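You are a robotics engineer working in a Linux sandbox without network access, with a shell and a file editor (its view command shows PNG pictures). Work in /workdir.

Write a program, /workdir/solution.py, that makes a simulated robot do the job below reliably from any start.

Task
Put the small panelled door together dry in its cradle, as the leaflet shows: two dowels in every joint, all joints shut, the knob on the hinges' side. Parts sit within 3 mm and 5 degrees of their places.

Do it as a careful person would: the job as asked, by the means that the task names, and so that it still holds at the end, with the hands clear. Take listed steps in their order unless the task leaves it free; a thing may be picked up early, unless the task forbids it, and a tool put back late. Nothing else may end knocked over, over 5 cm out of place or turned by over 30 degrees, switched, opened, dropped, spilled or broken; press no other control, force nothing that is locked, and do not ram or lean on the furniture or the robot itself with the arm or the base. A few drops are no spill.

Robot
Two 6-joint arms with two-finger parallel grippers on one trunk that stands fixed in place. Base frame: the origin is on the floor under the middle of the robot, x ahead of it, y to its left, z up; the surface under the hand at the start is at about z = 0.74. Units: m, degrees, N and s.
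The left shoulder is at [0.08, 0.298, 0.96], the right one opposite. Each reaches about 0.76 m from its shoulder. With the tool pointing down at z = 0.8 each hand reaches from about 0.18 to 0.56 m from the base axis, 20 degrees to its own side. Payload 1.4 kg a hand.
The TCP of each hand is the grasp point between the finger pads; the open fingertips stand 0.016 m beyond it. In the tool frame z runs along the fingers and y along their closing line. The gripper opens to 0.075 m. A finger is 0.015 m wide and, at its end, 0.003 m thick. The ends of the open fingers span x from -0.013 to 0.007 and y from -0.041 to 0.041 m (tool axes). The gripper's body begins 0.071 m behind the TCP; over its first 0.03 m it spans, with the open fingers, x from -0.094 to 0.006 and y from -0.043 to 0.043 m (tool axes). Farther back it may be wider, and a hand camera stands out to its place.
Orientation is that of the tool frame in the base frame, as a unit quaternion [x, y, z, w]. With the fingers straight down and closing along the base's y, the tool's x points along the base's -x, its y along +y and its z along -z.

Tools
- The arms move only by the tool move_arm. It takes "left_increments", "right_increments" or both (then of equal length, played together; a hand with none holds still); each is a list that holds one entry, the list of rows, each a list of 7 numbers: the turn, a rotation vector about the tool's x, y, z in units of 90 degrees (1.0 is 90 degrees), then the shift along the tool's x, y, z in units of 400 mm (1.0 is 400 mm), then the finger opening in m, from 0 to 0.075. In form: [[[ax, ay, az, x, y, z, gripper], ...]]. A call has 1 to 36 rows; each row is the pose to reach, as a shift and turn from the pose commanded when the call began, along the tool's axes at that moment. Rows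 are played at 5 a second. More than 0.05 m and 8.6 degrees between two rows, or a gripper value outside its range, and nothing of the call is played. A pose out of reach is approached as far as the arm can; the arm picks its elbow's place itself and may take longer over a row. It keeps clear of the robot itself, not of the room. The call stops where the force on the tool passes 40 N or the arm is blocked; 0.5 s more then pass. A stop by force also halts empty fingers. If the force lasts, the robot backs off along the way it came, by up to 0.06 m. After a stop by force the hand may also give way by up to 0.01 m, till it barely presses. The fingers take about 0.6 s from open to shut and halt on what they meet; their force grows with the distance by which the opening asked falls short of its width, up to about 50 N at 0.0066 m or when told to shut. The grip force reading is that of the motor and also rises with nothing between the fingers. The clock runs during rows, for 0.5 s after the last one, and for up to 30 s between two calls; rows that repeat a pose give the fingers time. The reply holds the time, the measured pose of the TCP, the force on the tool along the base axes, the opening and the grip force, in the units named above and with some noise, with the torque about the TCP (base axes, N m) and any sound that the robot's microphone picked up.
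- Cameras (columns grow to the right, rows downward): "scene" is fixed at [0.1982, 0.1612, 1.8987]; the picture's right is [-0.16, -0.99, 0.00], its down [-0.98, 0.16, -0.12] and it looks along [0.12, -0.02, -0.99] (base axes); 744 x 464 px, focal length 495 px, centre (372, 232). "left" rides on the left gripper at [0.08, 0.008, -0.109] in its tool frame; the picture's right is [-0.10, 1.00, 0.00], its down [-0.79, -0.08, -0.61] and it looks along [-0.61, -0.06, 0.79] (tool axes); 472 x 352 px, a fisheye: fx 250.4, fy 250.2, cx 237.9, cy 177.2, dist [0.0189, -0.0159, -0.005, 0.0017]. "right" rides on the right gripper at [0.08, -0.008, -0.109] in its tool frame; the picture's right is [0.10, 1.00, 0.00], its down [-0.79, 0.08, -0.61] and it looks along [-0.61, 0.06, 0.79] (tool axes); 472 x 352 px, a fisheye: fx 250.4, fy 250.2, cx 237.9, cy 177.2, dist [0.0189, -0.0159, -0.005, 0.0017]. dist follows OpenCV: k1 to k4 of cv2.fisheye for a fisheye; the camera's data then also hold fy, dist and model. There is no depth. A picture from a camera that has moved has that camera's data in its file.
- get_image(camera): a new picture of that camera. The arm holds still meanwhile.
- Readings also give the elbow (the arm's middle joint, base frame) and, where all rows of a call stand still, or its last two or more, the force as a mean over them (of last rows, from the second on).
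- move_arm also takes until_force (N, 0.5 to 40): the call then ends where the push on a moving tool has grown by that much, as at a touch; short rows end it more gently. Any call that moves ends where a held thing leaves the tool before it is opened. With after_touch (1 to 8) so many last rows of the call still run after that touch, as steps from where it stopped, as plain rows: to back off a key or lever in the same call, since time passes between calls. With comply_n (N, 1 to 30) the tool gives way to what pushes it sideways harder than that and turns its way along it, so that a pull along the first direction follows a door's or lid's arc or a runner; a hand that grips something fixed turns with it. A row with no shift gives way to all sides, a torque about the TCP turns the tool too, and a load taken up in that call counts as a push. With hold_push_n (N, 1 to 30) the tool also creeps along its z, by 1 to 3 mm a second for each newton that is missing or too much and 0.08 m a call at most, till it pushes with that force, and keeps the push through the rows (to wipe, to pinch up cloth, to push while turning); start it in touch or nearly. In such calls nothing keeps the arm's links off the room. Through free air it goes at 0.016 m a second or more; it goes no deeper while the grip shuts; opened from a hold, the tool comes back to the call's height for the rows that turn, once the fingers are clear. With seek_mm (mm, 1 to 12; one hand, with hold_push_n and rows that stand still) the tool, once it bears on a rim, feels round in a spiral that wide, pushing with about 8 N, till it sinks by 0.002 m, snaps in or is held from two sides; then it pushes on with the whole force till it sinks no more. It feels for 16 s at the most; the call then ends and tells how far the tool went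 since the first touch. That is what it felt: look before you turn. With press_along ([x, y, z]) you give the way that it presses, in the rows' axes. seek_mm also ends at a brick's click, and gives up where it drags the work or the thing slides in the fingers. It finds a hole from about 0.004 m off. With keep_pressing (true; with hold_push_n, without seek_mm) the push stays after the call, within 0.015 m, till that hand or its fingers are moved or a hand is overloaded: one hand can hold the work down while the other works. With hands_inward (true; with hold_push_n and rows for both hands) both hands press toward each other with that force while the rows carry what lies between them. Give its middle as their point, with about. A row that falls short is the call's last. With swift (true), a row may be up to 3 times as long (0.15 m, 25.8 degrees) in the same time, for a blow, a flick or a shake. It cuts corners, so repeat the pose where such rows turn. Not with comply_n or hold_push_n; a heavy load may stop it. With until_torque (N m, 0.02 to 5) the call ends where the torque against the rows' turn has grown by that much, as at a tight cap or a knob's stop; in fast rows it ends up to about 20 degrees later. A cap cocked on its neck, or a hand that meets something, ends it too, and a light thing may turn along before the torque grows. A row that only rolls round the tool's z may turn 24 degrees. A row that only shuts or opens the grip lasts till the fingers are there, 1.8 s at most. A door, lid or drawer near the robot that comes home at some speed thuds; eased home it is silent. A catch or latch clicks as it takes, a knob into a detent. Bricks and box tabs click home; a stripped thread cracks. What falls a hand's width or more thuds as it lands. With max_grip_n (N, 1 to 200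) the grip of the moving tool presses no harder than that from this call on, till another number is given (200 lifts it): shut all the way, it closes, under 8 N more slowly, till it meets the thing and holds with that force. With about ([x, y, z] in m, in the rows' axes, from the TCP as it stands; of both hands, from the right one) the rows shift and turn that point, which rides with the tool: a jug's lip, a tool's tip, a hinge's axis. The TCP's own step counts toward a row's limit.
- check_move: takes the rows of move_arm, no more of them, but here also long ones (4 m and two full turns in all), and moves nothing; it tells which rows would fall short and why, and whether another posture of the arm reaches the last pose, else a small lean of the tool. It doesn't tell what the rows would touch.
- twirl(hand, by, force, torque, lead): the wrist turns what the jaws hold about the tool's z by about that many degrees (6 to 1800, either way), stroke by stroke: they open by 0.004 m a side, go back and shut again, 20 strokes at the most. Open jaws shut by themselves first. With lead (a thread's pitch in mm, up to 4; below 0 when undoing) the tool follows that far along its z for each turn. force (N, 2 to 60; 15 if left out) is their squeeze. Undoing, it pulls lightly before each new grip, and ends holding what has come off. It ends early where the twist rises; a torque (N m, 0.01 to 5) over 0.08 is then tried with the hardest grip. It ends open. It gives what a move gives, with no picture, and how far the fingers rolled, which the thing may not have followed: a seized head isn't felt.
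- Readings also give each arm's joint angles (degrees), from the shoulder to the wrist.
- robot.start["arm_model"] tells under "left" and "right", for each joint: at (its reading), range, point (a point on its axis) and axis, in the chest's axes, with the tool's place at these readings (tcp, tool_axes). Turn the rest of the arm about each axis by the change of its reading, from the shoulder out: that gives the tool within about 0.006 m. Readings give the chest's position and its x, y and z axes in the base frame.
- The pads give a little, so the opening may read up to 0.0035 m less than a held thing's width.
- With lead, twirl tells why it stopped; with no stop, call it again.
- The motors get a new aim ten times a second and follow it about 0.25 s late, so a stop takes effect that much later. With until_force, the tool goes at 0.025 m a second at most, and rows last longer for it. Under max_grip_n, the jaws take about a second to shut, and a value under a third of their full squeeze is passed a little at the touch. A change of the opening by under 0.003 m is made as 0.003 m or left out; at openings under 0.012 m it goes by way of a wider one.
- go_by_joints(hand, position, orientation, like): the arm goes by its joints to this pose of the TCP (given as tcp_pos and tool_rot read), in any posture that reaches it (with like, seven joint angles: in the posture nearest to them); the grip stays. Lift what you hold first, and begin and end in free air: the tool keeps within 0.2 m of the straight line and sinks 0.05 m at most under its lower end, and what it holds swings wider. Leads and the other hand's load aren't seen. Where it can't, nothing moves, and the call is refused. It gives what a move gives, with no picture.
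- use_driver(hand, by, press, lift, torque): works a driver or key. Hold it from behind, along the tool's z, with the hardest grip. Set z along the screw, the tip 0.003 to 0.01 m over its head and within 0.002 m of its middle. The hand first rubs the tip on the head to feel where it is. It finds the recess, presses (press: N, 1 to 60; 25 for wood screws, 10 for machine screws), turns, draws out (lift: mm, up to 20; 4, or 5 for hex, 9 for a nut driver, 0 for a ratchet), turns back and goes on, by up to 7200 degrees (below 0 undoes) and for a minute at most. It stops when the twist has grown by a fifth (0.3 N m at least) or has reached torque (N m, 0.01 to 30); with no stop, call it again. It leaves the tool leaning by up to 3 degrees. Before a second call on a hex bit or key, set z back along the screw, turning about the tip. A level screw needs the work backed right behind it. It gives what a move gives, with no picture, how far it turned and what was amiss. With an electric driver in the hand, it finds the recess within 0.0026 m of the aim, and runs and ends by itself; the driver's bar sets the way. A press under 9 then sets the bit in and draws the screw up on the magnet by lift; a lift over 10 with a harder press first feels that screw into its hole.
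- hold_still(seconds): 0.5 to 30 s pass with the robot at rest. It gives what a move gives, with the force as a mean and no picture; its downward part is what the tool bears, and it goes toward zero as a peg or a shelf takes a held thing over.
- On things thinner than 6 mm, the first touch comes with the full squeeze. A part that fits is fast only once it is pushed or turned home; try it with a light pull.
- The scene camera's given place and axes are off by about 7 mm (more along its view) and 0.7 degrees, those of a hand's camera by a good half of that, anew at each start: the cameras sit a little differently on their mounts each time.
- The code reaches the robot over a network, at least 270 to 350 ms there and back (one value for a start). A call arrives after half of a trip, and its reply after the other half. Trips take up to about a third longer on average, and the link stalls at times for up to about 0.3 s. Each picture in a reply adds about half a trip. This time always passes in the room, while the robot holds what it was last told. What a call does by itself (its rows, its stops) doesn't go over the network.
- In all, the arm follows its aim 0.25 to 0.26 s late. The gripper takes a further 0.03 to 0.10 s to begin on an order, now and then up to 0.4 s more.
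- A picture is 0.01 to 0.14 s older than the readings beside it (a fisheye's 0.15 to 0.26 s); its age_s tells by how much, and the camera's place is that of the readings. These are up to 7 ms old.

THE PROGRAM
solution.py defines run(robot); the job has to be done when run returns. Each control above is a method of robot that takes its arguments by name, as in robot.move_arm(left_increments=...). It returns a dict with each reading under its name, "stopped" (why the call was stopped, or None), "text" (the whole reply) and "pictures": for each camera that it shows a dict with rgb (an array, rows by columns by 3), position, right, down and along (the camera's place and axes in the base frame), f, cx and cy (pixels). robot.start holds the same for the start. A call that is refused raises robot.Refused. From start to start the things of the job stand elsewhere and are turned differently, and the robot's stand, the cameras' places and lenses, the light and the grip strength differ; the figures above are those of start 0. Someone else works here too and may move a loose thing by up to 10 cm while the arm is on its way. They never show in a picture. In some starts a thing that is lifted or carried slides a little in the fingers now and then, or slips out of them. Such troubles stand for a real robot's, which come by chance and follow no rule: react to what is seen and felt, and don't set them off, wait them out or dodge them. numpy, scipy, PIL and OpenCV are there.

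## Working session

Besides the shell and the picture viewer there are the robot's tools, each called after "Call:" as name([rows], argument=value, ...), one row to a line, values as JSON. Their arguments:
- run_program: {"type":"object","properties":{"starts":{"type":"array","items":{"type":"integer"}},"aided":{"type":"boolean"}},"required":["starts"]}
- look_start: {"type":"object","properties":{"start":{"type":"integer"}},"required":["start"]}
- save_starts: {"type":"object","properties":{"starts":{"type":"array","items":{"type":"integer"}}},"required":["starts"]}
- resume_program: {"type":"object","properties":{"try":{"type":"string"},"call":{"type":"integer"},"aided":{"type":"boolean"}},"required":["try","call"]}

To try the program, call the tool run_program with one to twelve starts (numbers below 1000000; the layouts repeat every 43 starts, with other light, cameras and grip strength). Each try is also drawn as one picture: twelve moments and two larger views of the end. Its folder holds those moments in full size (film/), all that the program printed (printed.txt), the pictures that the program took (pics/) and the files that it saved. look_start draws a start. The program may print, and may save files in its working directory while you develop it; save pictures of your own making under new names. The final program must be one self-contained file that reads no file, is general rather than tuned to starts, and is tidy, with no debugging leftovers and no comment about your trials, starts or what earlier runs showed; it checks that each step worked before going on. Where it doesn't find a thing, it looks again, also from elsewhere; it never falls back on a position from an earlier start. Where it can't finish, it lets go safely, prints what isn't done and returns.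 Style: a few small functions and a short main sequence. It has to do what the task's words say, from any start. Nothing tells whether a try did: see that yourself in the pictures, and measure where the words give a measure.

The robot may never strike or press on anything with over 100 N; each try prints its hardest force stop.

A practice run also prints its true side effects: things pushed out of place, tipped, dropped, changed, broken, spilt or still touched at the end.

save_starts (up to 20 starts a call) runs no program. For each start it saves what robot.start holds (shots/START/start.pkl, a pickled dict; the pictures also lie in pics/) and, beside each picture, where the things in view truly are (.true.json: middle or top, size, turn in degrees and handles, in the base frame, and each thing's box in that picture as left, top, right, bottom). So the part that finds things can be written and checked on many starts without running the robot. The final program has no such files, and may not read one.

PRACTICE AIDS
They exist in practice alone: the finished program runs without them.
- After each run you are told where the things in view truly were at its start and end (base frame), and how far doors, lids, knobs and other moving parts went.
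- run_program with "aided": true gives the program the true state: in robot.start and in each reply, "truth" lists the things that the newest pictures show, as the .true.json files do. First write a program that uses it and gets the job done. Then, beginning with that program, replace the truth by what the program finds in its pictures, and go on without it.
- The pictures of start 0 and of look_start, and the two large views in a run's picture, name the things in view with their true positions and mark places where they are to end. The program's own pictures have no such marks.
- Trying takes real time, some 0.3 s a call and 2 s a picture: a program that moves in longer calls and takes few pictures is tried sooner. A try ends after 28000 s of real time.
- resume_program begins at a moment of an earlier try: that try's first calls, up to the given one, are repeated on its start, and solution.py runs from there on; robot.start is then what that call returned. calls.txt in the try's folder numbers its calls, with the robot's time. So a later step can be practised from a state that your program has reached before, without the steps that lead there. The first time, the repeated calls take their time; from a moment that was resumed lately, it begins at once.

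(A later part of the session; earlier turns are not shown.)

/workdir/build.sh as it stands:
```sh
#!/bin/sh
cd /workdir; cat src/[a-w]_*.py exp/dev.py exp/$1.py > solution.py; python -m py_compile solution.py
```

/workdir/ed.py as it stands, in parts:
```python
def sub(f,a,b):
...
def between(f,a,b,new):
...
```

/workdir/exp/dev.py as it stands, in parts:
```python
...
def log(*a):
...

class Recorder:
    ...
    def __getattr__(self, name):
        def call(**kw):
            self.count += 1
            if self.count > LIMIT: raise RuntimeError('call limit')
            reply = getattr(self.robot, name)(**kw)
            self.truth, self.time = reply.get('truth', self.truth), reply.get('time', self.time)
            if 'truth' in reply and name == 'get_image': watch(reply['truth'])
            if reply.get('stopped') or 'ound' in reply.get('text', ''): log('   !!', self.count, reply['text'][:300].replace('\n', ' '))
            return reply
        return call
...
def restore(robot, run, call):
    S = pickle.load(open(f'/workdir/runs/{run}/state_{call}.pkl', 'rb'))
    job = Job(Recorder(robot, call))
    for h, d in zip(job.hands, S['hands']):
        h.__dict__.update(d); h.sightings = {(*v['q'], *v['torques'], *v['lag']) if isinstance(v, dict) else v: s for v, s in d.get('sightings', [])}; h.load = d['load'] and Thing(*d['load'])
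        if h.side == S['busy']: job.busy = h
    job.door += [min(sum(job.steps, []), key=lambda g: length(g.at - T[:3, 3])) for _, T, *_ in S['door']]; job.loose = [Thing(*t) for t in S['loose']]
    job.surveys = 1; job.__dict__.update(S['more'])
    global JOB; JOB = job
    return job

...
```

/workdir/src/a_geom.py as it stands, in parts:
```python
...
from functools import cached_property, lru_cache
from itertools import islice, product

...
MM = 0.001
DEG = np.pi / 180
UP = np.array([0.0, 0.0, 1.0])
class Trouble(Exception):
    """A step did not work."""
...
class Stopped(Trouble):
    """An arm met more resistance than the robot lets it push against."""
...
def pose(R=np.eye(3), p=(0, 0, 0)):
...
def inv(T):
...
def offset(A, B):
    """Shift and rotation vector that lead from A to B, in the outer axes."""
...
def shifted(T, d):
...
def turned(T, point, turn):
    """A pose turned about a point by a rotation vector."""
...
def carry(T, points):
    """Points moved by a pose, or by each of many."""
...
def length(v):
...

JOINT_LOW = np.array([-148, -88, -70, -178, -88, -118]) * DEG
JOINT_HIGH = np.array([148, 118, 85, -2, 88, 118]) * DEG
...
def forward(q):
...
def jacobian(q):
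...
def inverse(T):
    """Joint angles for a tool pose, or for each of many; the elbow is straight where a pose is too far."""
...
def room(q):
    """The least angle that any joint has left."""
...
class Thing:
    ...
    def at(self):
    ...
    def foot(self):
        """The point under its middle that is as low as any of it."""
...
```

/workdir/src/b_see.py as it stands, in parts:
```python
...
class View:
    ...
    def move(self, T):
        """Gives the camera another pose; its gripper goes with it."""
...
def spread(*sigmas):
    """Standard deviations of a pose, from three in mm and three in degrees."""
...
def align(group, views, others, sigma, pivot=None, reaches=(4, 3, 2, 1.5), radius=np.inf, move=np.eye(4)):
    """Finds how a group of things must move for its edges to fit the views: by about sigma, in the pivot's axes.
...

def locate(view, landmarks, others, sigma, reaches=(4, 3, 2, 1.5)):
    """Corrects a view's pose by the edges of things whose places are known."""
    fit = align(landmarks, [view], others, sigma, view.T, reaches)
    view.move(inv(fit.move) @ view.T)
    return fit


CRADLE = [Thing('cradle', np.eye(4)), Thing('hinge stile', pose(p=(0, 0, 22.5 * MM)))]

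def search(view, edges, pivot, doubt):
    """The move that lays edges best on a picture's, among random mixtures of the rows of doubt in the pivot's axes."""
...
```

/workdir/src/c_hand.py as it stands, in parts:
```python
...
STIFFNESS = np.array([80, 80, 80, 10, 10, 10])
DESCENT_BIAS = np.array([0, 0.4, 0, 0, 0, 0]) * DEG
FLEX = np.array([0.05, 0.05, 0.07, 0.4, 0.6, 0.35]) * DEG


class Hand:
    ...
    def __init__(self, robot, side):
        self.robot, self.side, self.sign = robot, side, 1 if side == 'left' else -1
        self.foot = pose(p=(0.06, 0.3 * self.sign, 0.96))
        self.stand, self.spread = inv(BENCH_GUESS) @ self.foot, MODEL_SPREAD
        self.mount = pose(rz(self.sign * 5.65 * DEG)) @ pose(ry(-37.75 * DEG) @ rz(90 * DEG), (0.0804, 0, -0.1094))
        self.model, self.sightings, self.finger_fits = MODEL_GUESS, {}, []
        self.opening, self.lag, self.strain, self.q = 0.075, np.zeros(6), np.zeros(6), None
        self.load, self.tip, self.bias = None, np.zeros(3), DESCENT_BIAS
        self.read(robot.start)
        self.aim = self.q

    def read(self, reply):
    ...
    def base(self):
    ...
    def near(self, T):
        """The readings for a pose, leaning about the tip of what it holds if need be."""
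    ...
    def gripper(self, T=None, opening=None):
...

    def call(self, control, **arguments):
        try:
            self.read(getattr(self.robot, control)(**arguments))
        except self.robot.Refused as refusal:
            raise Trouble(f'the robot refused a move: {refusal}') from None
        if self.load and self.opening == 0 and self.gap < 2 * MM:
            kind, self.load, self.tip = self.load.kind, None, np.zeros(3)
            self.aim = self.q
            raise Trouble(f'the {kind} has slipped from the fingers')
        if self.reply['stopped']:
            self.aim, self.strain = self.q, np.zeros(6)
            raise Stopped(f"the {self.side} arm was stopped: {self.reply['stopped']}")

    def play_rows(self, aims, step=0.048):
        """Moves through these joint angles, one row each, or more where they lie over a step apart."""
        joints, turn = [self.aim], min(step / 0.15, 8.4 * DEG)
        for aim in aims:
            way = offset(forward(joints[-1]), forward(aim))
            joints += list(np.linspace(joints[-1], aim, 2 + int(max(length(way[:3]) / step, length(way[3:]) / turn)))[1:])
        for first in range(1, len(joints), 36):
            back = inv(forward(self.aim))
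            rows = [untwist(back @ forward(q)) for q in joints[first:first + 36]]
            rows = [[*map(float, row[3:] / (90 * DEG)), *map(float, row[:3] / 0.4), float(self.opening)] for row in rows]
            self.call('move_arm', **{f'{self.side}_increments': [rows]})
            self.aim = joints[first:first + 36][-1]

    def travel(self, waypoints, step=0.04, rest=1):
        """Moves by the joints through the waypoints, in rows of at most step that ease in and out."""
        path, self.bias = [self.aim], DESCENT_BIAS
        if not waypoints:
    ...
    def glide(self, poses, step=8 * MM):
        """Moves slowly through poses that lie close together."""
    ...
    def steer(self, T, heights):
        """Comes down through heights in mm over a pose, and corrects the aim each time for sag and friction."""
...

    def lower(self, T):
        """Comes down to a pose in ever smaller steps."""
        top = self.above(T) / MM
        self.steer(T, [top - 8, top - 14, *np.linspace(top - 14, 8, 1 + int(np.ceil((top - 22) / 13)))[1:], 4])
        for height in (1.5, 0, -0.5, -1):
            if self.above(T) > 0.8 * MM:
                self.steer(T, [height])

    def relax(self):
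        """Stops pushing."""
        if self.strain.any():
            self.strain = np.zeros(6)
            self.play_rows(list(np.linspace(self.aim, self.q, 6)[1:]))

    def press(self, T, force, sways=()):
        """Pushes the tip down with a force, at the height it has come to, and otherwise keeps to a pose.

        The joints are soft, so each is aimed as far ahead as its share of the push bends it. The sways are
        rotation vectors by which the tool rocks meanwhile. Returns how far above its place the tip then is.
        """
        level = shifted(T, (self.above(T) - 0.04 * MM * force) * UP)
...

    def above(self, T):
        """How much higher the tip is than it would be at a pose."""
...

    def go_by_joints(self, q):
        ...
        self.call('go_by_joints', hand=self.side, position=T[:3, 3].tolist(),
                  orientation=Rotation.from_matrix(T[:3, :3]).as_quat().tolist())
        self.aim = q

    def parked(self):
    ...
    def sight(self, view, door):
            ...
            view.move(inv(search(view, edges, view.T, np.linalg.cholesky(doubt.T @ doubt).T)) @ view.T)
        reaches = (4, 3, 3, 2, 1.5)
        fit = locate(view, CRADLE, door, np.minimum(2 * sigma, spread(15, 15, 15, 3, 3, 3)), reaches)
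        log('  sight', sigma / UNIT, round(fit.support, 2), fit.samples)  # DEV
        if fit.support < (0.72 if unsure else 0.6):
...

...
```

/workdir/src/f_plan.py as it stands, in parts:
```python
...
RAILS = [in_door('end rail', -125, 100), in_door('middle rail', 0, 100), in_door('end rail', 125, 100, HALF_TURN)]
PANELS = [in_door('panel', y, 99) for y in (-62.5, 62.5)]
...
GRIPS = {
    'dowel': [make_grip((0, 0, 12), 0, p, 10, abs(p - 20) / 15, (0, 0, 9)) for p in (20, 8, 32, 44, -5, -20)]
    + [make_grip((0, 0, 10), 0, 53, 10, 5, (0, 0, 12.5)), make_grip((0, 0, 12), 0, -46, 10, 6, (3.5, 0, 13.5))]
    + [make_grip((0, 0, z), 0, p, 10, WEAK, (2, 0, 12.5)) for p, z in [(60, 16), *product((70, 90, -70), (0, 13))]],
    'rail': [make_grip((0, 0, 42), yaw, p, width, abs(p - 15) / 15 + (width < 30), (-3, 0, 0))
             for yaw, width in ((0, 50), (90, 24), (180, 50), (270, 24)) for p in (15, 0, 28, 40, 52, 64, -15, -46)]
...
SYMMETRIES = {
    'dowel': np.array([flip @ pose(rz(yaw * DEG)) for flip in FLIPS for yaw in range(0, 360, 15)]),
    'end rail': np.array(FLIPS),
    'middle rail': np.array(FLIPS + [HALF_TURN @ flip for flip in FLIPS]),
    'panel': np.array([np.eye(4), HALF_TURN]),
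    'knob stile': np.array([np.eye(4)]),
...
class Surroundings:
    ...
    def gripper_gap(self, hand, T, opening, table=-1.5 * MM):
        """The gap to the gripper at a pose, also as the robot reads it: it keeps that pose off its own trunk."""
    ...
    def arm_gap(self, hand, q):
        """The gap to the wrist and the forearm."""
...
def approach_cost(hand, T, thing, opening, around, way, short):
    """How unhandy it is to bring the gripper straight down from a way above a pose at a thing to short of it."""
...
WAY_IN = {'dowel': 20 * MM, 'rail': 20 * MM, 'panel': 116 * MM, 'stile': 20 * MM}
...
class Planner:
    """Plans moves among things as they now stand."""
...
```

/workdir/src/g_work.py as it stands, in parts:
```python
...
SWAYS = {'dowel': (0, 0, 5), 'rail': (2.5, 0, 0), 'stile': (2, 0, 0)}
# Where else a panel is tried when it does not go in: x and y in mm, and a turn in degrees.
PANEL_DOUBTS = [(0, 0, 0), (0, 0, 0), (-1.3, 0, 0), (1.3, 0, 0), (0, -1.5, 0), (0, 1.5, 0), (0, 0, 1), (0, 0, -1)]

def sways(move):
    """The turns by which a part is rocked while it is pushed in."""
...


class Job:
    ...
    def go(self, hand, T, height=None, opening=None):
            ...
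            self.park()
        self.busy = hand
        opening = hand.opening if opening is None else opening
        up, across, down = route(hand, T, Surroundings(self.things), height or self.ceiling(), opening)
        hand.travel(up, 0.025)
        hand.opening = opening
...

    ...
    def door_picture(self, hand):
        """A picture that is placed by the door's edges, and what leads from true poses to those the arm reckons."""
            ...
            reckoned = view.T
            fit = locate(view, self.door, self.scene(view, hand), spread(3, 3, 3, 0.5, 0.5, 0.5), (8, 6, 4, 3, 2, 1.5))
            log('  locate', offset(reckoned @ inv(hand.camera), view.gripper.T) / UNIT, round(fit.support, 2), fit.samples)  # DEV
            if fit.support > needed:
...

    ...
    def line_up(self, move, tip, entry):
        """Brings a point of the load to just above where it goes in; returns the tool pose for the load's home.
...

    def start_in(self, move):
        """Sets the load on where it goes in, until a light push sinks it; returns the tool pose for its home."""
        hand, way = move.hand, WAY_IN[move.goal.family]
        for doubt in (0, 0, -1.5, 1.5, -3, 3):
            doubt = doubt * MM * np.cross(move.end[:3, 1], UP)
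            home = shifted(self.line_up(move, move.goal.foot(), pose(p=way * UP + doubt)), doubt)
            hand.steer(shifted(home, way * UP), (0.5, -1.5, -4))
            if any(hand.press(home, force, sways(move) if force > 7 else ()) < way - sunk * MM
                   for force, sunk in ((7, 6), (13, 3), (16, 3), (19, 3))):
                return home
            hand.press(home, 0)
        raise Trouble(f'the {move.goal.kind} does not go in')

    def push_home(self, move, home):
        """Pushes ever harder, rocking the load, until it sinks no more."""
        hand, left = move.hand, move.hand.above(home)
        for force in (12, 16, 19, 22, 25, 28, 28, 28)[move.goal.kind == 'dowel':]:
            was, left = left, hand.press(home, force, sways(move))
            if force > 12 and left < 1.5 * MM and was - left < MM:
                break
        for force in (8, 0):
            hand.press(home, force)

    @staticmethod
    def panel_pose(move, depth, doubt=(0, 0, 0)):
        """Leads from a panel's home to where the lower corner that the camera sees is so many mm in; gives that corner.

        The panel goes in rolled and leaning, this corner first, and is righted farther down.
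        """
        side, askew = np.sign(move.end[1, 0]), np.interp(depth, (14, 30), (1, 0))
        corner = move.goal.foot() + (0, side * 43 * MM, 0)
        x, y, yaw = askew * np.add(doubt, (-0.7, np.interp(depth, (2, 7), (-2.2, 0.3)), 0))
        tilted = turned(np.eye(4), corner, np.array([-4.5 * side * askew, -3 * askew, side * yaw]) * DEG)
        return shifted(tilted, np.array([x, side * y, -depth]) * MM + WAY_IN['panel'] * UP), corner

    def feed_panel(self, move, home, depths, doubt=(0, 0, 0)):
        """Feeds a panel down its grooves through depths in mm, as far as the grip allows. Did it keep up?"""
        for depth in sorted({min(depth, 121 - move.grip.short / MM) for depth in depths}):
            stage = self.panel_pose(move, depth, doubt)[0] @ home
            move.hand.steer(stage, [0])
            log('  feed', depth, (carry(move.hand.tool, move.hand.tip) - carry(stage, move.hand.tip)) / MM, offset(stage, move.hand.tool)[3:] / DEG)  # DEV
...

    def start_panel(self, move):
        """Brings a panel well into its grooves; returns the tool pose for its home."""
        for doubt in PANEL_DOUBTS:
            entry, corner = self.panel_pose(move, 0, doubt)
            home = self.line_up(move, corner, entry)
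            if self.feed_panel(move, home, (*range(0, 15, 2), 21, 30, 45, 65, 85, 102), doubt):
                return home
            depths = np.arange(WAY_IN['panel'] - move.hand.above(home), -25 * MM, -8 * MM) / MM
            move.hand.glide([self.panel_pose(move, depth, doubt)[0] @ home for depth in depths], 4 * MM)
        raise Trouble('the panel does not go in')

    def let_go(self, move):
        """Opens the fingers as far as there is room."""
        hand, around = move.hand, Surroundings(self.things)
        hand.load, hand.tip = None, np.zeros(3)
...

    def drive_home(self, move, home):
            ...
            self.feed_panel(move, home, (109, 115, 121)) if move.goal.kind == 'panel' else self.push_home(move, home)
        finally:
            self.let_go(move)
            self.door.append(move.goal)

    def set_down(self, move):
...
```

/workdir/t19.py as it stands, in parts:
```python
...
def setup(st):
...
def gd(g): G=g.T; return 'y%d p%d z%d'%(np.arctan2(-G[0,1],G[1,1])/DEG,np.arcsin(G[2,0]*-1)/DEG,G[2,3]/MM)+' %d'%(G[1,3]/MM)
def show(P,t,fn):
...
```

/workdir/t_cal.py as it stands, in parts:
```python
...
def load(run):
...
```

```bash
cd /workdir && cat ed.py && cat > /tmp/e1.py <<'EOF'
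import sys; sys.path.insert(0,'/workdir')
from ed import *
sub('src/a_geom.py', "JOINT_LOW = np.array([-148, -88, -70, -178, -88, -118]) * DEG", "JOINT_LOW = np.array([-148, -88, -62, -178, -88, -118]) * DEG")
f='src/c_hand.py'
sub(f, "FLEX = np.array([0.05, 0.05, 0.07, 0.4, 0.6, 0.35]) * DEG\n", "FLEX = np.array([0.05, 0.05, 0.07, 0.4, 0.6, 0.35]) * DEG\nLASTING_PUSH = 8\n")
sub(f, "        self.load, self.tip, self.bias = None, np.zeros(3), DESCENT_BIAS\n", "        self.load, self.tip, self.bias, self.adrift = None, np.zeros(3), DESCENT_BIAS, False\n")
between(f, "    def call(self, control, **arguments):", "    def play_rows(", '''    def call(self, control, **arguments):
        """Uses a control of the robot. After a stop it is not known where the motors aim: the hand is adrift."""
        try:
            self.read(getattr(self.robot, control)(**arguments))
        except self.robot.Refused as refusal:
            raise Trouble(f'the robot refused a move: {refusal}') from None
        if self.load and self.opening == 0 and self.gap < 2 * MM:
            kind, self.load, self.tip = self.load.kind, None, np.zeros(3)
            self.give_up_aim()
            raise Trouble(f'the {kind} has slipped from the fingers')
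        if self.reply['stopped']:
            self.give_up_aim()
            raise Stopped(f"the {self.side} arm was stopped: {self.reply['stopped']}")

    def give_up_aim(self):
        self.aim, self.strain, self.adrift = self.q, np.zeros(6), True

    def regain_aim(self):
        """Rises into free air and sets the aim anew."""
        self.travel([self.near(shifted(self.tool, z * MM * UP)) for z in (20, 40, 60, 80)], 0.025)
        self.go_by_joints(self.aim)

''')
sub(f, """            self.aim = joints[first:first + 36][-1]
""", """            self.aim = joints[first:first + 36][-1]
        if not (self.strain.any() or self.adrift) and length(forward(self.aim)[:3, 3] - forward(self.q)[:3, 3]) > 45 * MM:
            self.give_up_aim()
            raise Stopped(f'the {self.side} arm does not follow')
""")
between(f, "    def lower(self, T):", "    def relax(self):", '''    def lower(self, T):
        """Comes down to a pose in ever smaller steps."""
        top = self.above(T) / MM
        for height in (max(top - 8, 8), *np.arange(top - 14, 11, -12), 8, 4, 1.5, 0, -0.5, -1):
            if self.above(T) > (max(height, 0) + 0.8) * MM:
                self.steer(T, [height])
            if self.above(T) > (height + 8) * MM:
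                raise Trouble('the fingers have landed on something')

''')
between(f, "    def press(self, T, force, sways=()):", "    def above(self, T):", '''    def pushing(self, T, force, sway=0 * UP):
        """The aim at which the tool, turned about its tip by a sway, pushes this tip down with a force at a pose.

        The joints are soft, so each is aimed as far ahead as its share of the push bends it.
        """
        T = shifted(T, -0.04 * MM * force * UP)
        tip = carry(T, self.tip)
        self.strain = force * (np.array([UP, np.cross(tip - T[:3, 3], UP)]) @ self.base[:3, :3]).ravel() @ jacobian(self.q)
        return self.near(turned(T, tip, sway)) - self.strain / STIFFNESS

    def press(self, T, force, sways=()):
        """Pushes down over a pose, rocking by the sways, and eases a hard push; returns how far above it the tip then is."""
        def ramp(a, b):
            return [*np.linspace(a, b, 3 + int(abs(b - a).max() / (3 * DEG)))[1:], b]

        if self.adrift:
            return self.above(T)
        level = shifted(T, self.above(T) * UP)
        full, *rocking = [self.pushing(level, force, sway) for sway in (0 * UP, *sways)]
        with suppress(Stopped):
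            self.play_rows([*ramp(self.aim, full), *rocking, full, *ramp(full, self.pushing(level, min(force, LASTING_PUSH)))])
        log('  press', force, len(sways), (carry(self.tool, self.tip) - carry(T, self.tip)) / MM, offset(T, self.tool)[3:] / DEG, self.force)  # DEV
        if force and self.aside(T) > 8.5 * MM:
            raise Trouble(f'the {self.load.kind} has strayed from its place')
        return self.above(T)

    def aside(self, T):
        """How far beside its place at a pose the tip is."""
        return length((carry(self.tool, self.tip) - carry(T, self.tip))[:2])

''')
sub(f, """                  orientation=Rotation.from_matrix(T[:3, :3]).as_quat().tolist())
        self.aim = q
""", """                  orientation=Rotation.from_matrix(T[:3, :3]).as_quat().tolist())
        self.aim, self.adrift = q, False
""")
sub(f, """        reaches = (4, 3, 3, 2, 1.5)
        fit = locate(view, CRADLE, door, np.minimum(2 * sigma, spread(15, 15, 15, 3, 3, 3)), reaches)
""", """        fit = locate(view, CRADLE, door, np.minimum(2 * sigma, spread(15, 15, 15, 3, 3, 3)), [(4, 3, 3, 2, 1.5)])
""")
between('src/b_see.py', "def locate(", "CRADLE = [", '''def locate(view, landmarks, others, sigma, attempts):
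    """Corrects a view's pose by the edges of things whose places are known: by the best of fits with different reaches."""
    fit = max((align(landmarks, [view], others, sigma, view.T, reaches) for reaches in attempts),
              key=lambda fit: fit.support - length(carry(fit.move, view.gripper.at) - view.gripper.at) / (100 * MM))
    view.move(inv(fit.move) @ view.T)
    return fit


''')
g='src/g_work.py'
sub(g, "spread(3, 3, 3, 0.5, 0.5, 0.5), (8, 6, 4, 3, 2, 1.5))", "spread(3, 3, 3, 0.5, 0.5, 0.5),\n                         [(8, 6, 4, 3, 2, 1.5), (3, 3, 2, 1.5)])")
sub(g, """        self.busy = hand
        opening =""", """        self.busy = hand
        if hand.adrift:
            hand.regain_aim()
        opening =""")
between(g, "# Where else a panel is tried", "def sways(move):", '''# Where else a part is tried when it does not go in: mm along the camera's sight and across it.
DOUBTS = [(0, 0), (0, 0), (-1.8, 0), (1.8, 0), (0, 1.2), (0, -1.2), (-3.5, 0), (3.5, 0)]
# The same for a panel that has stuck at its first corner, or at its second: x and y in mm, and a turn in degrees.
PANEL_DOUBTS = [[(0, 0, 0), (-1.3, 0, 0), (1.3, 0, 0), (0, -1.5, 0)], [(0, 1, 0), (0, 0.5, 1), (0, 0.5, -1), (0, 0, 0)]]


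''')
between(g, "    def start_in(self, move):", "    @staticmethod", '''    def start_in(self, move):
        """Sets the load on where it goes in, until a light push sinks it; returns the tool pose for its home."""
        hand, way, across = move.hand, WAY_IN[move.goal.family], move.end[:3, 1]
        for doubt in DOUBTS:
            doubt = MM * np.array(doubt) @ [np.cross(across, UP), across]
            home = shifted(self.line_up(move, move.goal.foot(), pose(p=way * UP + doubt)), doubt)
            hand.steer(shifted(home, way * UP), (0.5, -1.5, -4))
            if self.sinks(move, home):
                return home
            if move.goal.kind == 'dowel':
                self.note_touch(move, home)
            hand.press(home, 0)
        raise Trouble(f'the {move.goal.kind} does not go in')

    @staticmethod
    def sinks(move, home):
        """Does the load go in under a moderate push?"""
        hand, way, dowel = move.hand, WAY_IN[move.goal.family], move.goal.kind == 'dowel'
        touch = hand.press(home, 7)
        if touch < way - 6 * MM or touch > way + 2.5 * MM:
            return touch < way and hand.aside(home) < 5 * MM
        sunk = max(touch - 2.5 * MM, way - 6 * MM) if dowel else way - 3 * MM
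        return any(hand.press(home, force, sways(move)) < sunk for force in (13, 16, 19)[:1 if dowel else 3])

    def note_touch(self, move, home):
        """A dowel stands beside its hole. That tells how far from the camera it is held, which pictures show poorly."""
        hand = move.hand
        hand.press(home, 3)
        view = self.door_picture(hand)[0]
        tip = carry(view.gripper.T, hand.tip)
        sight = (tip - view.eye) / length(tip - view.eye)
        slide = np.clip((move.goal.at[2] - tip[2]) * sight[2] / (sight[2] ** 2 + 0.05), -4 * MM, 4 * MM)
        log('  touch', (tip - move.goal.at) / MM, round(sight[2], 2), round(slide / MM, 1))  # DEV
        hand.load.T = shifted(hand.load.T, slide * sight @ view.gripper.T[:3, :3])

    def push_home(self, move, home):
        """Pushes ever harder, rocking the load, until it sinks no more."""
        hand, left, firm = move.hand, move.hand.above(home), 13 if move.goal.kind == 'dowel' else 10
        for force in (firm + 3, firm + 6, firm + 9, 25, 25, 25):
            was, left = left, hand.press(home, force, sways(move))
            if left < (force - firm) / 2 * MM and was - left < MM:
                break
        hand.press(home, 0)

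''')
sub(g, "np.interp(depth, (14, 30), (1, 0))", "np.interp(depth, (11, 26), (1, 0))")
sub(g, "np.interp(depth, (2, 7), (-2.2, 0.3))", "np.interp(depth, (2.5, 4.5), (-2.2, 0.4))")
sub(g, "[-4.5 * side * askew,", "[-6 * side * askew,")
between(g, "    def start_panel(self, move):", "    def let_go(", '''    def start_panel(self, move):
        """Brings a panel well into its grooves; returns the tool pose for its home."""
        doubt, doubts = (0, 0, 0), [cycle(row) for row in PANEL_DOUBTS]
        for _ in range(9):
            entry, corner = self.panel_pose(move, 0, doubt)
            home = self.line_up(move, corner, entry)
            if self.feed_panel(move, home, (0, 2, 3.5, 4.5, 5.5, 6.5, 8, 10, 12, 14, 19, 26, 45, 65, 85, 102), doubt):
                return home
            depths = np.arange(WAY_IN['panel'] - move.hand.above(home), -25 * MM, -8 * MM) / MM
            move.hand.glide([self.panel_pose(move, depth, doubt)[0] @ home for depth in depths], 4 * MM)
            doubt = next(doubts[int(depths[0] > 3)])
        raise Trouble('the panel does not go in')

''')
sub(g, """        finally:
            self.let_go(move)
""", """        finally:
            move.hand.relax()
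            self.let_go(move)
""")
sub('src/a_geom.py', "from itertools import islice, product", "from itertools import cycle, islice, product")
sub('exp/dev.py', "log('   !!', self.count, reply['text'][:300].replace('\\n', ' '))", "log('   !!', self.count, reply.get('stopped'), [l for l in reply['text'].split('\\n') if 'ound' in l])")
EOF
python /tmp/e1.py && ./build.sh all && grep -n "locate(" src/*.py && cat t9.py | head -30
```

```text
def sub(f,a,b):
    f='/workdir/src/'+f if '/' not in f else f
    s=open(f).read(); assert s.count(a)==1,(f,a,s.count(a)); open(f,'w').write(s.replace(a,b))
def between(f,a,b,new):
    f='/workdir/src/'+f if '/' not in f else f
    s=open(f).read(); assert s.count(a)==1,(f,a,s.count(a)); i=s.index(a); j=s.index(b,i); open(f,'w').write(s[:i]+new+s[j:])
src/b_see.py:163:def locate(view, landmarks, others, sigma, attempts):
src/c_hand.py:277:        fit = locate(view, CRADLE, door, np.minimum(2 * sigma, spread(15, 15, 15, 3, 3, 3)), [(4, 3, 3, 2, 1.5)])
src/g_work.py:88:            fit = locate(view, self.door, self.scene(view, hand), spread(3, 3, 3, 0.5, 0.5, 0.5),
from lib import *
B=pickle.load(open('benches.pkl','rb'))
class Rb: pass
def hands_for(st,bench):
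    rb=Rb(); rb.start=pickle.load(open(f'shots/{st}/start.pkl','rb')); H=[Hand(rb,s) for s in ('left','right')]
    for h in H: h.stand=inv(bench)@h.foot
    return H
def things_for(st,bench):
    out=[]
    for x in truth(st):
        kind={'fluted dowel':'dowel','twin-grooved rail':'middle rail','plywood door panel':'panel'}.get(x['name'],x['name'])
        if kind not in SHAPES: continue
        R=rz((x['yaw']-90)*DEG)@ry(x['tilt']*DEG) if kind!='dowel' else rz(x['yaw']*DEG)@ry(x['tilt']*DEG)
        T=inv(bench)@pose(R,x['centre']); out.append(Thing(kind,T))
    return out
def at(kind,y,z,R=np.eye(3)): return Thing(kind,pose(R,(0,y*MM,z*MM)))



def desc(m):
    if m.hand is None: return '   ---      '
    G=m.grip.T; return '%s%4.1f p%+3.0f d%2.0f'%(m.hand.side[0].upper(),m.cost,np.arctan2(G[2,0]*-1,-G[2,2])/DEG,m.thing.shape.points[:,2].max()/MM-G[2,3]/MM)
if __name__=='__main__':
  for x,y,st in sorted((round(b[0,3],2),round(b[1,3],2),k) for k,b in B.items()):
    bench=pose(p=(*B[st][:2,3],.74)); H=hands_for(st,bench); T=things_for(st,bench); t=time.time()
    fixed=[*CRADLE,Thing('trunk',inv(bench))]
    big=[k for k in T if k.kind!='dowel']; o=[]
    P=Planner(H,fixed+big+D1)
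    for g in RL: o+=[min((P.direct(k,g) for k in big if k.kind==g.kind),key=lambda m:m.cost)]
    o+=[max((min((P.direct(k,g) for g in RL if k.kind==g.kind),key=lambda m:m.cost) for k in big if 'rail' in k.kind),key=lambda m:m.cost)]
```

```bash
cd /workdir && cat > /tmp/a.py <<'EOF'
import re,glob,numpy as np
out={}
for d in sorted(glob.glob('runs/041*')):
    txt=open(d+'/log.txt').read()
    for blk in re.split(r'\n(?=(?:AGAIN )?MOVE)',txt)[1:]:
        L=blk.split('\n'); h=L[0]
        end=[i for i,l in enumerate(L) if l.startswith(('== check','TROUBLE'))]; L=L[:end[0]+1] if end else L
        if 'TROUBLE' in L[-1]: continue
        k='dowel' if 'dowel' in h else 'rail' if 'rail' in h else 'stile' if 'stile' in h else 'panel'
        pr=[re.search(r'press (\d+) \d+ \[(.*?)\]',l) for l in L if l.startswith('  press')]
        P=[(int(p[1]),*map(float,p[2].split())) for p in pr]
        if P: out.setdefault(k,[]).append((max(np.hypot(p[1],p[2]) for p in P if p[0]), max([np.hypot(p[1],p[2]) for p in P if 0<p[0]<9]),d[-2:]))
for k,v in out.items():
    a=np.array([x[:2] for x in v]); print(k,len(a),np.percentile(a,[50,90,97,100],axis=0).round(1).T, [x[2] for x in v if x[1]>6])
EOF
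python /tmp/a.py
```

```text
dowel 129 [[2.9 4.9 6.  8.1]
 [2.1 3.8 4.7 6.8]] ['15']
rail 29 [[3.3 6.4 7.5 8. ]
 [2.9 4.5 5.8 7.4]] ['24']
stile 4 [[4.5 5.5 5.6 5.6]
 [4.4 5.5 5.6 5.6]] []
```

```bash
cd /workdir && cat > /tmp/e2.py <<'EOF'
import sys; sys.path.insert(0,'/workdir')
from ed import *
f='src/c_hand.py'; g='src/g_work.py'
sub(f, "if force and self.aside(T) > 8.5 * MM:", "if force and length((carry(self.tool, self.tip) - carry(T, self.tip))[:2]) > 11 * MM:")
between(f, "    def aside(self, T):", "    def above(self, T):", "")
between(g, "    @staticmethod\n    def sinks(", "    def note_touch(", '''    @staticmethod
    def sinks(move, home):
        """Does the load go in under a moderate push?"""
        hand, way = move.hand, WAY_IN[move.goal.family]
        touch = hand.press(home, 7)
        if touch < way - 6 * MM:
            return True
        if move.goal.kind == 'dowel':
            return touch < way + 2.5 * MM and hand.press(home, 13, sways(move)) < max(touch - 2.5 * MM, way - 6 * MM)
        return any(hand.press(home, force, sways(move)) < way - 3 * MM for force in (13, 16, 19))

''')
EOF
python /tmp/e2.py && ./build.sh all && (OMP_NUM_THREADS=1 timeout 560 python t11.py 3 9 13 14 18 26 28 > /tmp/d1.txt 2>&1 & OMP_NUM_THREADS=1 timeout 560 python t11.py 32 36 38 41 19 21 2 > /tmp/d2.txt 2>&1; wait); cat /tmp/d1.txt /tmp/d2.txt
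```

```text
 3 0.55  0.07 R6 L3 R5 L3 L3 L3 | L5 L1 ~eL1 R2 | L14(p-40d18) L11(p+32d40) | L4 R5 R8 !!no dowel is within reach[[137.0, -49.0, 20.0]][114] | ~kR5(p-0d20) L6(p-30d20) 51s
 9 0.55  0.17 L5 L6 R9 L3 L3 R6 | L8 L5 !!no rail is within reach[[92.0, 488.0, 55.0]][125] | L11(p-40d18) L12(p+24d45) | R6 L5 L10 ~dR1 L4 | L8(p-30d20) 23s
13 0.49  0.06 R4 L3 L7 R5 L3 L5 | L2 L2 L6 | L10(p+32d40) L5(p+24d45) | R4 R4 ~dR1 L3 | L6(p+30d20) 26s
14 0.49  0.07 R5 L7 R4 L3 L3 L6 | L2 L4 ~eL1 R1 | R8(p+32d40) L5(p+24d30) | R4 R4 L6 R9 | ~kR4(p-0d20) L6(p-0d20) 56s
18 0.50  0.07 R13 L10 L3 R5 L3 L3 | L2 L2 R4 | L9(p+32d40) L5(p+24d45) | R3 R4 L6 R9 | L6(p+30d20) 20s
26 0.55  0.12 L9 R8 L4 L5 R6 R6 | L2 L3 R3 | L13(p-40d18) L11(p+24d45) | L4 L4 R5 R12 | L9(p+45d20) 19s
28 0.50  0.18 L5 L7 L5 L5 L3 L3 | L5 L4 L2 | L6(p+24d45) L6(p+24d45) | L3 R5 L6 ~dR1 L4 | L6(p+15d20) 27s
32 0.55 -0.09 R3 R6 R6 R3 L3 R5 | R6 L2 ~eL3 R1 | R10(p+32d40) !!no panel is within reach[[-177.0, 300.0, 66.0]][62] | R15 R4 R6 R6 | R7(p-30d20) 16s
36 0.56  0.13 L5 R9 R6 R6 L3 L3 | L4 L3 L9 | L13(p-40d18) L12(p+24d45) | L4 R5 L8 ~dR1 L4 | L18(p+45d20) 23s
38 0.55  0.12 L5 R6 R6 R5 L5 L6 | L3 L1 ~eL5 L3 | L13(p-40d18) L11(p+24d45) | R5 L6 R12 ~dR1 L4 | L9(p+45d20) 24s
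41 0.41  0.02 R3 L7 R3 R3 R3 L3 | R6 R1 !!no rail is within reach[[-227.0, 100.0, 55.0]][0] | L4(p+16d15) L4(p+24d15) | R3 L3 R4 R5 | L5(p+30d20) 25s
19 0.38  0.02 L4 R3 L3 R3 R4 L3 | R3 L2 ~eL1 R1 | L3(p+8d15) L3(p+24d15) | R3 R3 R5 R5 | L7(p+30d20) 26s
21 0.39  0.04 R3 L12 L4 R3 L4 R4 | L2 L1 ~eL1 R1 | L3(p+8d15) L4(p+24d15) | R3 R3 R5 R6 | ~kR12(p-0d6) R5(p+15d20) 48s
 2 0.38  0.08 L4 L5 R4 R4 R3 L4 | L2 R1 L3 | L3(p+16d15) L3(p+8d15) | R3 R3 L5 R6 | L5(p+15d20) 20s
```

```bash
cd /workdir && cat > t31.py <<'EOF'
from t19 import *
def why(h,t,g,around,way):
    poses = t.T @ SYMMETRIES[t.kind] @ g.T
    q = inverse(inv(h.base) @ poses)
    k=np.argsort(-room(q))[:2]
    return [(round(room(q[i])/DEG), (q[i]/DEG).round().astype(int).tolist(), round(poses[i,2,2],2), round(poses[i,2,1],2), round(approach_cost(h,poses[i],t,g.width+.01,around,way,0),1), round(around.gripper_gap(h,poses[i],g.width+.01)/MM), round(around.arm_gap(h,q[i])/MM)) for i in k if room(q[i])>-3*DEG]
for st,at in ((3,(137,-49)),(9,(92,488)),(41,(-227,100))):
    H,T,F,b=setup(st); t=min(T,key=lambda k:length(k.at[:2]/MM-at)); P=Planner(H,F+[k for k in T if k.kind!='dowel' or k is t])
    print(st,t.kind,t.at/MM,carry(b,t.at),'yaw',np.arctan2(t.T[1,0],t.T[0,0])/DEG,[(k.kind,(k.at/MM).round()[:2]) for k in T if k is not t and length(k.at-t.at)<.17])
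    show(P,t,P.take)
    for h in H:
        print(' ',h.side,length((t.at-h.base[:3,3])[:2]))
        for g in GRIPS[t.family]:
            w=why(h,t,g,P.around(t),.02)
            if w: print('    ',gd(g),g.cost,w[0])
EOF
OMP_NUM_THREADS=1 python t31.py | cut -c1-200
```

```text
3 dowel [137. -49.  20.] [0.68 0.02 0.76] yaw 98.0 []
    l []
    r []
  left 0.684351517861983
     y0 p53 z17 0 5 (23, [-25, 73, -39, -86, 2, 2], np.float64(-0.6), np.float64(0.0), inf, -20, 30)
     y0 p59 z23 0 8 (35, [-25, 69, -27, -101, 2, 2], np.float64(-0.5), np.float64(0.0), inf, -11, 30)
     y0 p70 z6 0 8 (45, [-25, 71, -17, -123, 3, 1], np.float64(-0.34), np.float64(0.0), inf, -40, 30)
     y0 p70 z19 0 8 (46, [-25, 69, -16, -122, 3, 1], np.float64(-0.34), np.float64(0.0), inf, -27, 30)
     y0 p90 z2 0 8 (31, [-35, 87, -29, -146, 43, 1], np.float64(-0.0), np.float64(0.0), inf, -84, -14)
     y0 p90 z15 0 8 (32, [-35, 84, -27, -146, 43, 1], np.float64(-0.0), np.float64(0.0), inf, -71, -8)
     y0 p-70 z2 0 8 (8, [-15, 110, -54, -169, -34, 15], np.float64(0.34), np.float64(0.0), inf, -132, -44)
     y0 p-70 z15 0 8 (5, [-31, 106, -44, -173, 22, -8], np.float64(0.34), np.float64(0.0), inf, -145, -31)
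  right 0.7008116722772246
     y0 p53 z17 0 5 (9, [28, 80, -53, -79, -4, -3], np.float64(-0.6), np.float64(0.0), inf, -19, 30)
     y0 p59 z23 0 8 (25, [28, 73, -37, -96, -4, -3], np.float64(-0.5), np.float64(0.0), inf, -14, 30)
     y0 p70 z6 0 8 (37, [28, 74, -25, -119, -5, -2], np.float64(-0.34), np.float64(0.0), inf, -40, 30)
     y0 p70 z19 0 8 (38, [28, 72, -24, -118, -5, -2], np.float64(-0.34), np.float64(0.0), inf, -27, 30)
     y0 p90 z2 0 8 (30, [19, 88, -31, -146, 34, 0], np.float64(-0.0), np.float64(0.0), inf, -84, -4)
     y0 p90 z15 0 8 (33, [19, 85, -29, -145, 34, 0], np.float64(-0.0), np.float64(0.0), inf, -71, 0)
     y0 p-70 z2 0 8 (9, [34, 108, -53, -167, -24, 9], np.float64(0.34), np.float64(0.0), inf, -132, -37)
     y0 p-70 z15 0 8 (9, [23, 109, -50, -168, 14, -5], np.float64(0.34), np.float64(0.0), inf, -145, -31)
9 end rail [ 92. 488.  55.] [0.64 0.66 0.8 ] yaw 171.00000000000003 []
    l []
    r []
  left 0.6832920312721348
     y180 p64 z39 0 3.2666666666666666 (1, [40, 80, -61, -71, -42, -27], np.float64(-0.44), np.float64(0.0), np.float64(0.8), 30, 30)
     y180 p90 z0 0 8 (27, [43, 85, -35, -138, -52, -1], np.float64(-0.0), np.float64(0.0), inf, -51, 22)
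     y-90 p90 z0 8 8 (9, [19, 93, -53, -130, 62, -1], np.float64(-0.0), np.float64(0.0), inf, -51, -45)
  right 1.120931755282185
41 middle rail [-227.  100.   55.] [0.18 0.12 0.8 ] yaw 158.99999999999997 [('end rail', array([-88.,  67.])), ('end rail', array([-217.,  215.])), ('dowel', array([-227.,  -39.]))]
    l []
    r []
  left 0.21744884455889849
     y0 p14 z41 0 0.0 (31, [-56, -6, 54, -60, 8, 34], np.float64(-0.97), np.float64(0.0), inf, -6, 30)
     y0 p0 z42 0 1.0 (42, [-50, 6, 43, -49, -1, 29], np.float64(-1.0), np.float64(0.0), inf, -4, 30)
     y0 p28 z40 0 0.8666666666666667 (21, [-63, -15, 64, -70, 18, 39], np.float64(-0.88), np.float64(0.0), inf, -7, 30)
     y0 p39 z40 0 1.6666666666666667 (13, [-71, -21, 72, -78, 29, 43], np.float64(-0.77), np.float64(0.0), inf, -10, 28)
     y0 p52 z39 0 2.466666666666667 (6, [-81, -23, 79, -88, 42, 47], np.float64(-0.62), np.float64(0.0), inf, -35, 11)
     y0 p64 z39 0 3.2666666666666666 (0, [-90, -17, 85, -103, 57, 50], np.float64(-0.44), np.float64(0.0), inf, -35, -2)
     y0 p-14 z42 0 2.0 (35, [-46, 19, 32, -37, -7, 25], np.float64(-0.97), np.float64(0.0), inf, -7, 30)
     y0 p-46 z44 0 4.066666666666666 (9, [-42, 47, 9, -11, -15, 14], np.float64(-0.69), np.float64(0.0), inf, -15, 30)
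     y90 p14 z41 -2 1.0 (32, [-55, -5, 53, -56, -13, -55], np.float64(-0.97), np.float64(0.0), inf, -9, 30)
     y90 p0 z42 -3 2.0 (40, [-64, 4, 45, -49, -1, -47], np.float64(-1.0), np.float64(0.0), inf, -10, 30)
     y90 p28 z40 -2 1.8666666666666667 (26, [-46, -9, 59, -61, -26, -62], np.float64(-0.88), np.float64(0.0), inf, -7, 30)
     y90 p39 z40 -2 2.666666666666667 (22, [-36, -10, 63, -65, -39, -70], np.float64(-0.77), np.float64(0.0), inf, -6, 30)
     y90 p52 z39 -1 3.466666666666667 (20, [-27, -6, 65, -66, -52, -80], np.float64(-0.62), np.float64(0.0), inf, -6, 30)
     y90 p64 z39 -1 4.266666666666667 (21, [-19, 4, 64, -63, -64, -95], np.float64(-0.44), np.float64(0.0), inf, -6, 30)
     y90 p-14 z42 -2 3.0 (38, [-70, 15, 37, -40, 9, -40], np.float64(-0.97), np.float64(0.0), inf, -13, 30)
     y90 p-46 z44 -2 5.066666666666666 (21, [-13, 12, 64, -68, -46, 79], np.float64(-0.69), np.float64(0.0), inf, -17, 30)
     y180 p14 z41 0 0.0 (31, [-56, -6, 54, -60, 8, 34], np.float64(-0.97), np.float64(0.0), inf, -6, 30)
     y180 p0 z42 0 1.0 (42, [-50, 6, 43, -49, -1, 29], np.float64(-1.0), np.float64(0.0), inf, -4, 30)
     y180 p28 z40 0 0.8666666666666667 (21, [-63, -15, 64, -70, 18, 39], np.float64(-0.88), np.float64(0.0), inf, -7, 30)
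     y180 p39 z40 0 1.6666666666666667 (13, [-71, -21, 72, -78, 29, 43], np.float64(-0.77), np.float64(0.0), inf, -10, 28)
     y180 p52 z39 0 2.466666666666667 (6, [-81, -23, 79, -88, 42, 47], np.float64(-0.62), np.float64(0.0), inf, -35, 11)
     y180 p64 z39 0 3.2666666666666666 (0, [-90, -17, 85, -103, 57, 50], np.float64(-0.44), np.float64(0.0), inf, -35, -2)
     y180 p-14 z42 0 2.0 (35, [-46, 19, 32, -37, -7, 25], np.float64(-0.97), np.float64(0.0), inf, -7, 30)
     y180 p-46 z44 0 4.066666666666666 (9, [-42, 47, 9, -11, -15, 14], np.float64(-0.69), np.float64(0.0), inf, -15, 30)
     y-90 p14 z41 2 1.0 (32, [-55, -5, 53, -56, -13, -55], np.float64(-0.97), np.float64(0.0), inf, -9, 30)
     y-90 p0 z42 3 2.0 (40, [-64, 4, 45, -49, -1, -47], np.float64(-1.0), np.float64(0.0), inf, -10, 30)
     y-90 p28 z40 2 1.8666666666666667 (26, [-46, -9, 59, -61, -26, -62], np.float64(-0.88), np.float64(0.0), inf, -7, 30)
     y-90 p39 z40 2 2.666666666666667 (22, [-36, -10, 63, -65, -39, -70], np.float64(-0.77), np.float64(0.0), inf, -6, 30)
     y-90 p52 z39 1 3.466666666666667 (20, [-27, -6, 65, -66, -52, -80], np.float64(-0.62), np.float64(0.0), inf, -6, 30)
     y-90 p64 z39 1 4.266666666666667 (21, [-19, 4, 64, -63, -64, -95], np.float64(-0.44), np.float64(0.0), inf, -6, 30)
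     y-90 p-14 z42 2 3.0 (38, [-70, 15, 37, -40, 9, -40], np.float64(-0.97), np.float64(0.0), inf, -13, 30)
     y-90 p-46 z44 2 5.066666666666666 (21, [-13, 12, 64, -68, -46, 79], np.float64(-0.69), np.float64(0.0), inf, -17, 30)
     y90 p90 z0 -8 8 (14, [-5, 82, 28, -18, -74, 0], np.float64(0.0), np.float64(0.0), inf, -37, -40)
     y-90 p90 z0 8 8 (14, [-5, 82, 28, -18, -74, 0], np.float64(0.0), np.float64(-0.0), inf, -37, -40)
  right 0.43736026339849393
     y0 p14 z41 0 0.0 (30, [73, 42, -10, -32, 16, 86], np.float64(-0.97), np.float64(0.0), inf, -8, 30)
     y0 p0 z42 0 1.0 (29, [79, 44, -13, -31, 1, 80], np.float64(-1.0), np.float64(0.0), inf, -11, 30)
     y0 p28 z40 0 0.8666666666666667 (27, [68, 42, -10, -32, 29, 91], np.float64(-0.88), np.float64(0.0), inf, -7, 30)
     y0 p39 z40 0 1.6666666666666667 (21, [64, 45, -11, -29, 41, 97], np.float64(-0.77), np.float64(0.0), inf, -8, 30)
     y0 p52 z39 0 2.466666666666667 (13, [60, 50, -15, -23, 52, 105], np.float64(-0.62), np.float64(0.0), inf, -15, 30)
     y0 p64 z39 0 3.2666666666666666 (1, [57, 57, -22, -11, 62, 117], np.float64(-0.44), np.float64(0.0), inf, -12, 30)
     y0 p-14 z42 0 2.0 (31, [63, 45, -10, -33, 16, -84], np.float64(-0.97), np.float64(0.0), inf, -6, 30)
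     y0 p-46 z44 0 4.066666666666666 (23, [55, 57, -17, -25, 45, -70], np.float64(-0.69), np.float64(0.0), inf, -15, 30)
     y90 p14 z41 -2 1.0 (48, [74, 37, -2, -50, 0, -5], np.float64(-0.97), np.float64(0.0), inf, -8, 30)
     y90 p0 z42 -3 2.0 (22, [73, 53, -29, -24, 1, -4], np.float64(-1.0), np.float64(0.0), inf, -7, 30)
     y90 p28 z40 -2 1.8666666666666667 (69, [74, 28, 16, -72, -2, -5], np.float64(-0.88), np.float64(0.0), inf, -8, 30)
     y90 p39 z40 -2 2.666666666666667 (54, [75, 22, 31, -92, -3, -5], np.float64(-0.77), np.float64(0.0), inf, -10, 30)
     y90 p52 z39 -1 3.466666666666667 (42, [75, 20, 43, -115, -4, -5], np.float64(-0.62), np.float64(0.0), inf, -35, 30)
     y90 p64 z39 -1 4.266666666666667 (32, [76, 23, 53, -140, -6, -4], np.float64(-0.44), np.float64(0.0), inf, -34, 30)
     y180 p14 z41 0 0.0 (30, [73, 42, -10, -32, 16, 86], np.float64(-0.97), np.float64(0.0), inf, -8, 30)
     y180 p0 z42 0 1.0 (29, [79, 44, -13, -31, 1, 80], np.float64(-1.0), np.float64(0.0), inf, -11, 30)
     y180 p28 z40 0 0.8666666666666667 (27, [68, 42, -10, -32, 29, 91], np.float64(-0.88), np.float64(0.0), inf, -7, 30)
     y180 p39 z40 0 1.6666666666666667 (21, [64, 45, -11, -29, 41, 97], np.float64(-0.77), np.float64(0.0), inf, -8, 30)
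     y180 p52 z39 0 2.466666666666667 (13, [60, 50, -15, -23, 52, 105], np.float64(-0.62), np.float64(0.0), inf, -15, 30)
     y180 p64 z39 0 3.2666666666666666 (1, [57, 57, -22, -11, 62, 117], np.float64(-0.44), np.float64(0.0), inf, -12, 30)
     y180 p-14 z42 0 2.0 (31, [63, 45, -10, -33, 16, -84], np.float64(-0.97), np.float64(0.0), inf, -6, 30)
     y180 p-46 z44 0 4.066666666666666 (23, [55, 57, -17, -25, 45, -70], np.float64(-0.69), np.float64(0.0), inf, -15, 30)
     y-90 p14 z41 2 1.0 (48, [74, 37, -2, -50, 0, -5], np.float64(-0.97), np.float64(0.0), inf, -8, 30)
     y-90 p0 z42 3 2.0 (22, [73, 53, -29, -24, 1, -4], np.float64(-1.0), np.float64(0.0), inf, -7, 30)
     y-90 p28 z40 2 1.8666666666666667 (69, [74, 28, 16, -72, -2, -5], np.float64(-0.88), np.float64(0.0), inf, -8, 30)
     y-90 p39 z40 2 2.666666666666667 (54, [75, 22, 31, -92, -3, -5], np.float64(-0.77), np.float64(0.0), inf, -10, 30)
     y-90 p52 z39 1 3.466666666666667 (42, [75, 20, 43, -115, -4, -5], np.float64(-0.62), np.float64(0.0), inf, -35, 30)
     y-90 p64 z39 1 4.266666666666667 (32, [76, 23, 53, -140, -6, -4], np.float64(-0.44), np.float64(0.0), inf, -34, 30)
```

```bash
cd /workdir && grep -h "^32\|^ 9" dry1.txt dry2.txt; cat > t32.py <<'EOF'
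from t19 import *
H,T,F,b=setup(32); pp=[k for k in T if k.kind=='panel']; P=Planner(H,F+RAILS+pp)
def all_(h,t,fn): return [(gd(g),round(float(fn(h,t,g)[0]+g.cost))) for g in GRIPS['panel'] if fn(h,t,g)[0]<1e9]
for k in pp:
    print('panel',carry(b,k.at),'yaw %.0f'%(np.arctan2(k.T[1,0],k.T[0,0])/DEG))
    for h in H: print('  ',h.side,all_(h,k,P.take))
for k in PANELS:
    print('goal',k.at)
    for h in H: print('  ',h.side,all_(h,k,P.put))
EOF
OMP_NUM_THREADS=1 python t32.py | cut -c1-900 | sed "s/y90 //g; s/'//g"
```

```text
 9 0.55  0.17 L5 L6 R9 L3 L3 R6 | L8 L8 L5 | L11(p-40d18) L12(p+24d45) | R6 L5 L9 ~dR1 L4 | L8(p-30d20) 22s
panel [0.37 0.21 0.81] yaw 168
   left [(p-16 z45 0, 3), (p-16 z30 0, 3), (p-16 z15 0, 4), (p-16 z5 0, 4), (p-16 z45 -12, 3), (p-16 z30 -12, 3), (p-16 z15 -12, 4), (p-16 z5 -12, 4), (p-16 z45 12, 3), (p-16 z30 12, 3), (p-16 z15 12, 4), (p-16 z5 12, 4), (p-8 z45 0, 2), (p-8 z30 0, 3), (p-8 z15 0, 3), (p-8 z5 0, 4), (p-8 z45 -12, 3), (p-8 z30 -12, 3), (p-8 z15 -12, 4), (p-8 z5 -12, 4), (p-8 z45 12, 3), (p-8 z30 12, 3), (p-8 z15 12, 4), (p-8 z5 12, 4), (p0 z45 0, 2), (p0 z30 0, 3), (p0 z15 0, 3), (p0 z5 0, 3), (p0 z45 -12, 2), (p0 z30 -12, 3), (p0 z15 -12, 3), (p0 z5 -12, 4), (p0 z45 12, 2), (p0 z30 12, 3), (p0 z15 12, 3), (p0 z5 12, 4), (p8 z45 0, 2), (p8 z30 0, 2), (p8 z15 0, 3), (p8 
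   right []
panel [0.34 0.09 0.81] yaw 168
   left [(p-16 z45 0, 2), (p-16 z30 0, 3), (p-16 z15 0, 3), (p-16 z5 0, 3), (p-16 z45 -12, 3), (p-16 z30 -12, 3), (p-16 z15 -12, 3), (p-16 z5 -12, 4), (p-16 z45 12, 2), (p-16 z30 12, 3), (p-16 z15 12, 3), (p-16 z5 12, 4), (p-8 z45 0, 2), (p-8 z30 0, 2), (p-8 z15 0, 3), (p-8 z5 0, 3), (p-8 z45 -12, 2), (p-8 z30 -12, 3), (p-8 z15 -12, 3), (p-8 z5 -12, 4), (p-8 z45 12, 2), (p-8 z30 12, 3), (p-8 z15 12, 3), (p-8 z5 12, 3), (p0 z45 0, 2), (p0 z30 0, 2), (p0 z15 0, 3), (p0 z5 0, 3), (p0 z45 -12, 2), (p0 z30 -12, 2), (p0 z15 -12, 3), (p0 z5 -12, 3), (p0 z45 12, 2), (p0 z30 12, 2), (p0 z15 12, 3), (p0 z5 12, 3), (p8 z45 0, 1), (p8 z30 0, 2), (p8 z15 0, 2), (p8 
   right [(p0 z30 -12, 5), (p0 z15 -12, 4), (p0 z5 -12, 4), (p8 z45 0, 1), (p8 z30 0, 2), (p8 z15 0, 2), (p8 z5 0, 3), (p8 z45 -12, 1), (p8 z30 -12, 2), (p8 z15 -12, 2), (p8 z5 -12, 3), (p8 z45 12, 3), (p8 z30 12, 2), (p8 z15 12, 3), (p8 z5 12, 4), (p16 z45 0, 1), (p16 z30 0, 2), (p16 z15 0, 2), (p16 z5 0, 3), (p16 z45 -12, 2), (p16 z30 -12, 2), (p16 z15 -12, 3), (p16 z5 -12, 3), (p16 z45 12, 2), (p16 z30 12, 2), (p16 z15 12, 3), (p16 z5 12, 3), (p24 z45 0, 2), (p24 z30 0, 2), (p24 z15 0, 3), (p24 z5 0, 3), (p24 z45 -12, 2), (p24 z30 -12, 2), (p24 z15 -12, 3), (p24 z5 -12, 3), (p24 z45 12, 2), (p24 z30 12, 2), (p24 z15 12, 3), (p24 z5 12, 3), (p32 z20 0
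goal [ 0.   -0.06  0.1 ]
   left []
   right [(p-16 z45 -12, 15), (p-8 z45 0, 18), (p-8 z45 -12, 13), (p0 z30 -12, 15), (p8 z15 -12, 16), (p16 z30 0, 13), (p16 z30 -12, 12), (p16 z15 -12, 12), (p16 z5 -12, 12), (p24 z45 0, 11), (p24 z30 0, 11), (p24 z15 0, 10), (p24 z5 0, 10), (p24 z45 -12, 12), (p24 z30 -12, 12), (p24 z45 12, 13), (p24 z30 12, 15), (p32 z20 0, 10), (p-24 z42 0, 22), (p-24 z42 -12, 13), (p-24 z42 -24, 20), (p-32 z42 0, 12), (p-32 z42 -12, 11), (p-39 z42 0, 11), (p-39 z42 -12, 11), (p-39 z42 -24, 10)]
goal [0.   0.06 0.1 ]
   left []
   right [(p-24 z42 0, 25), (p-24 z42 -12, 16), (p-24 z42 -24, 25), (p-32 z42 0, 13), (p-32 z42 -12, 13), (p-39 z42 0, 11), (p-39 z42 -12, 11), (p-39 z42 -24, 12)]
```

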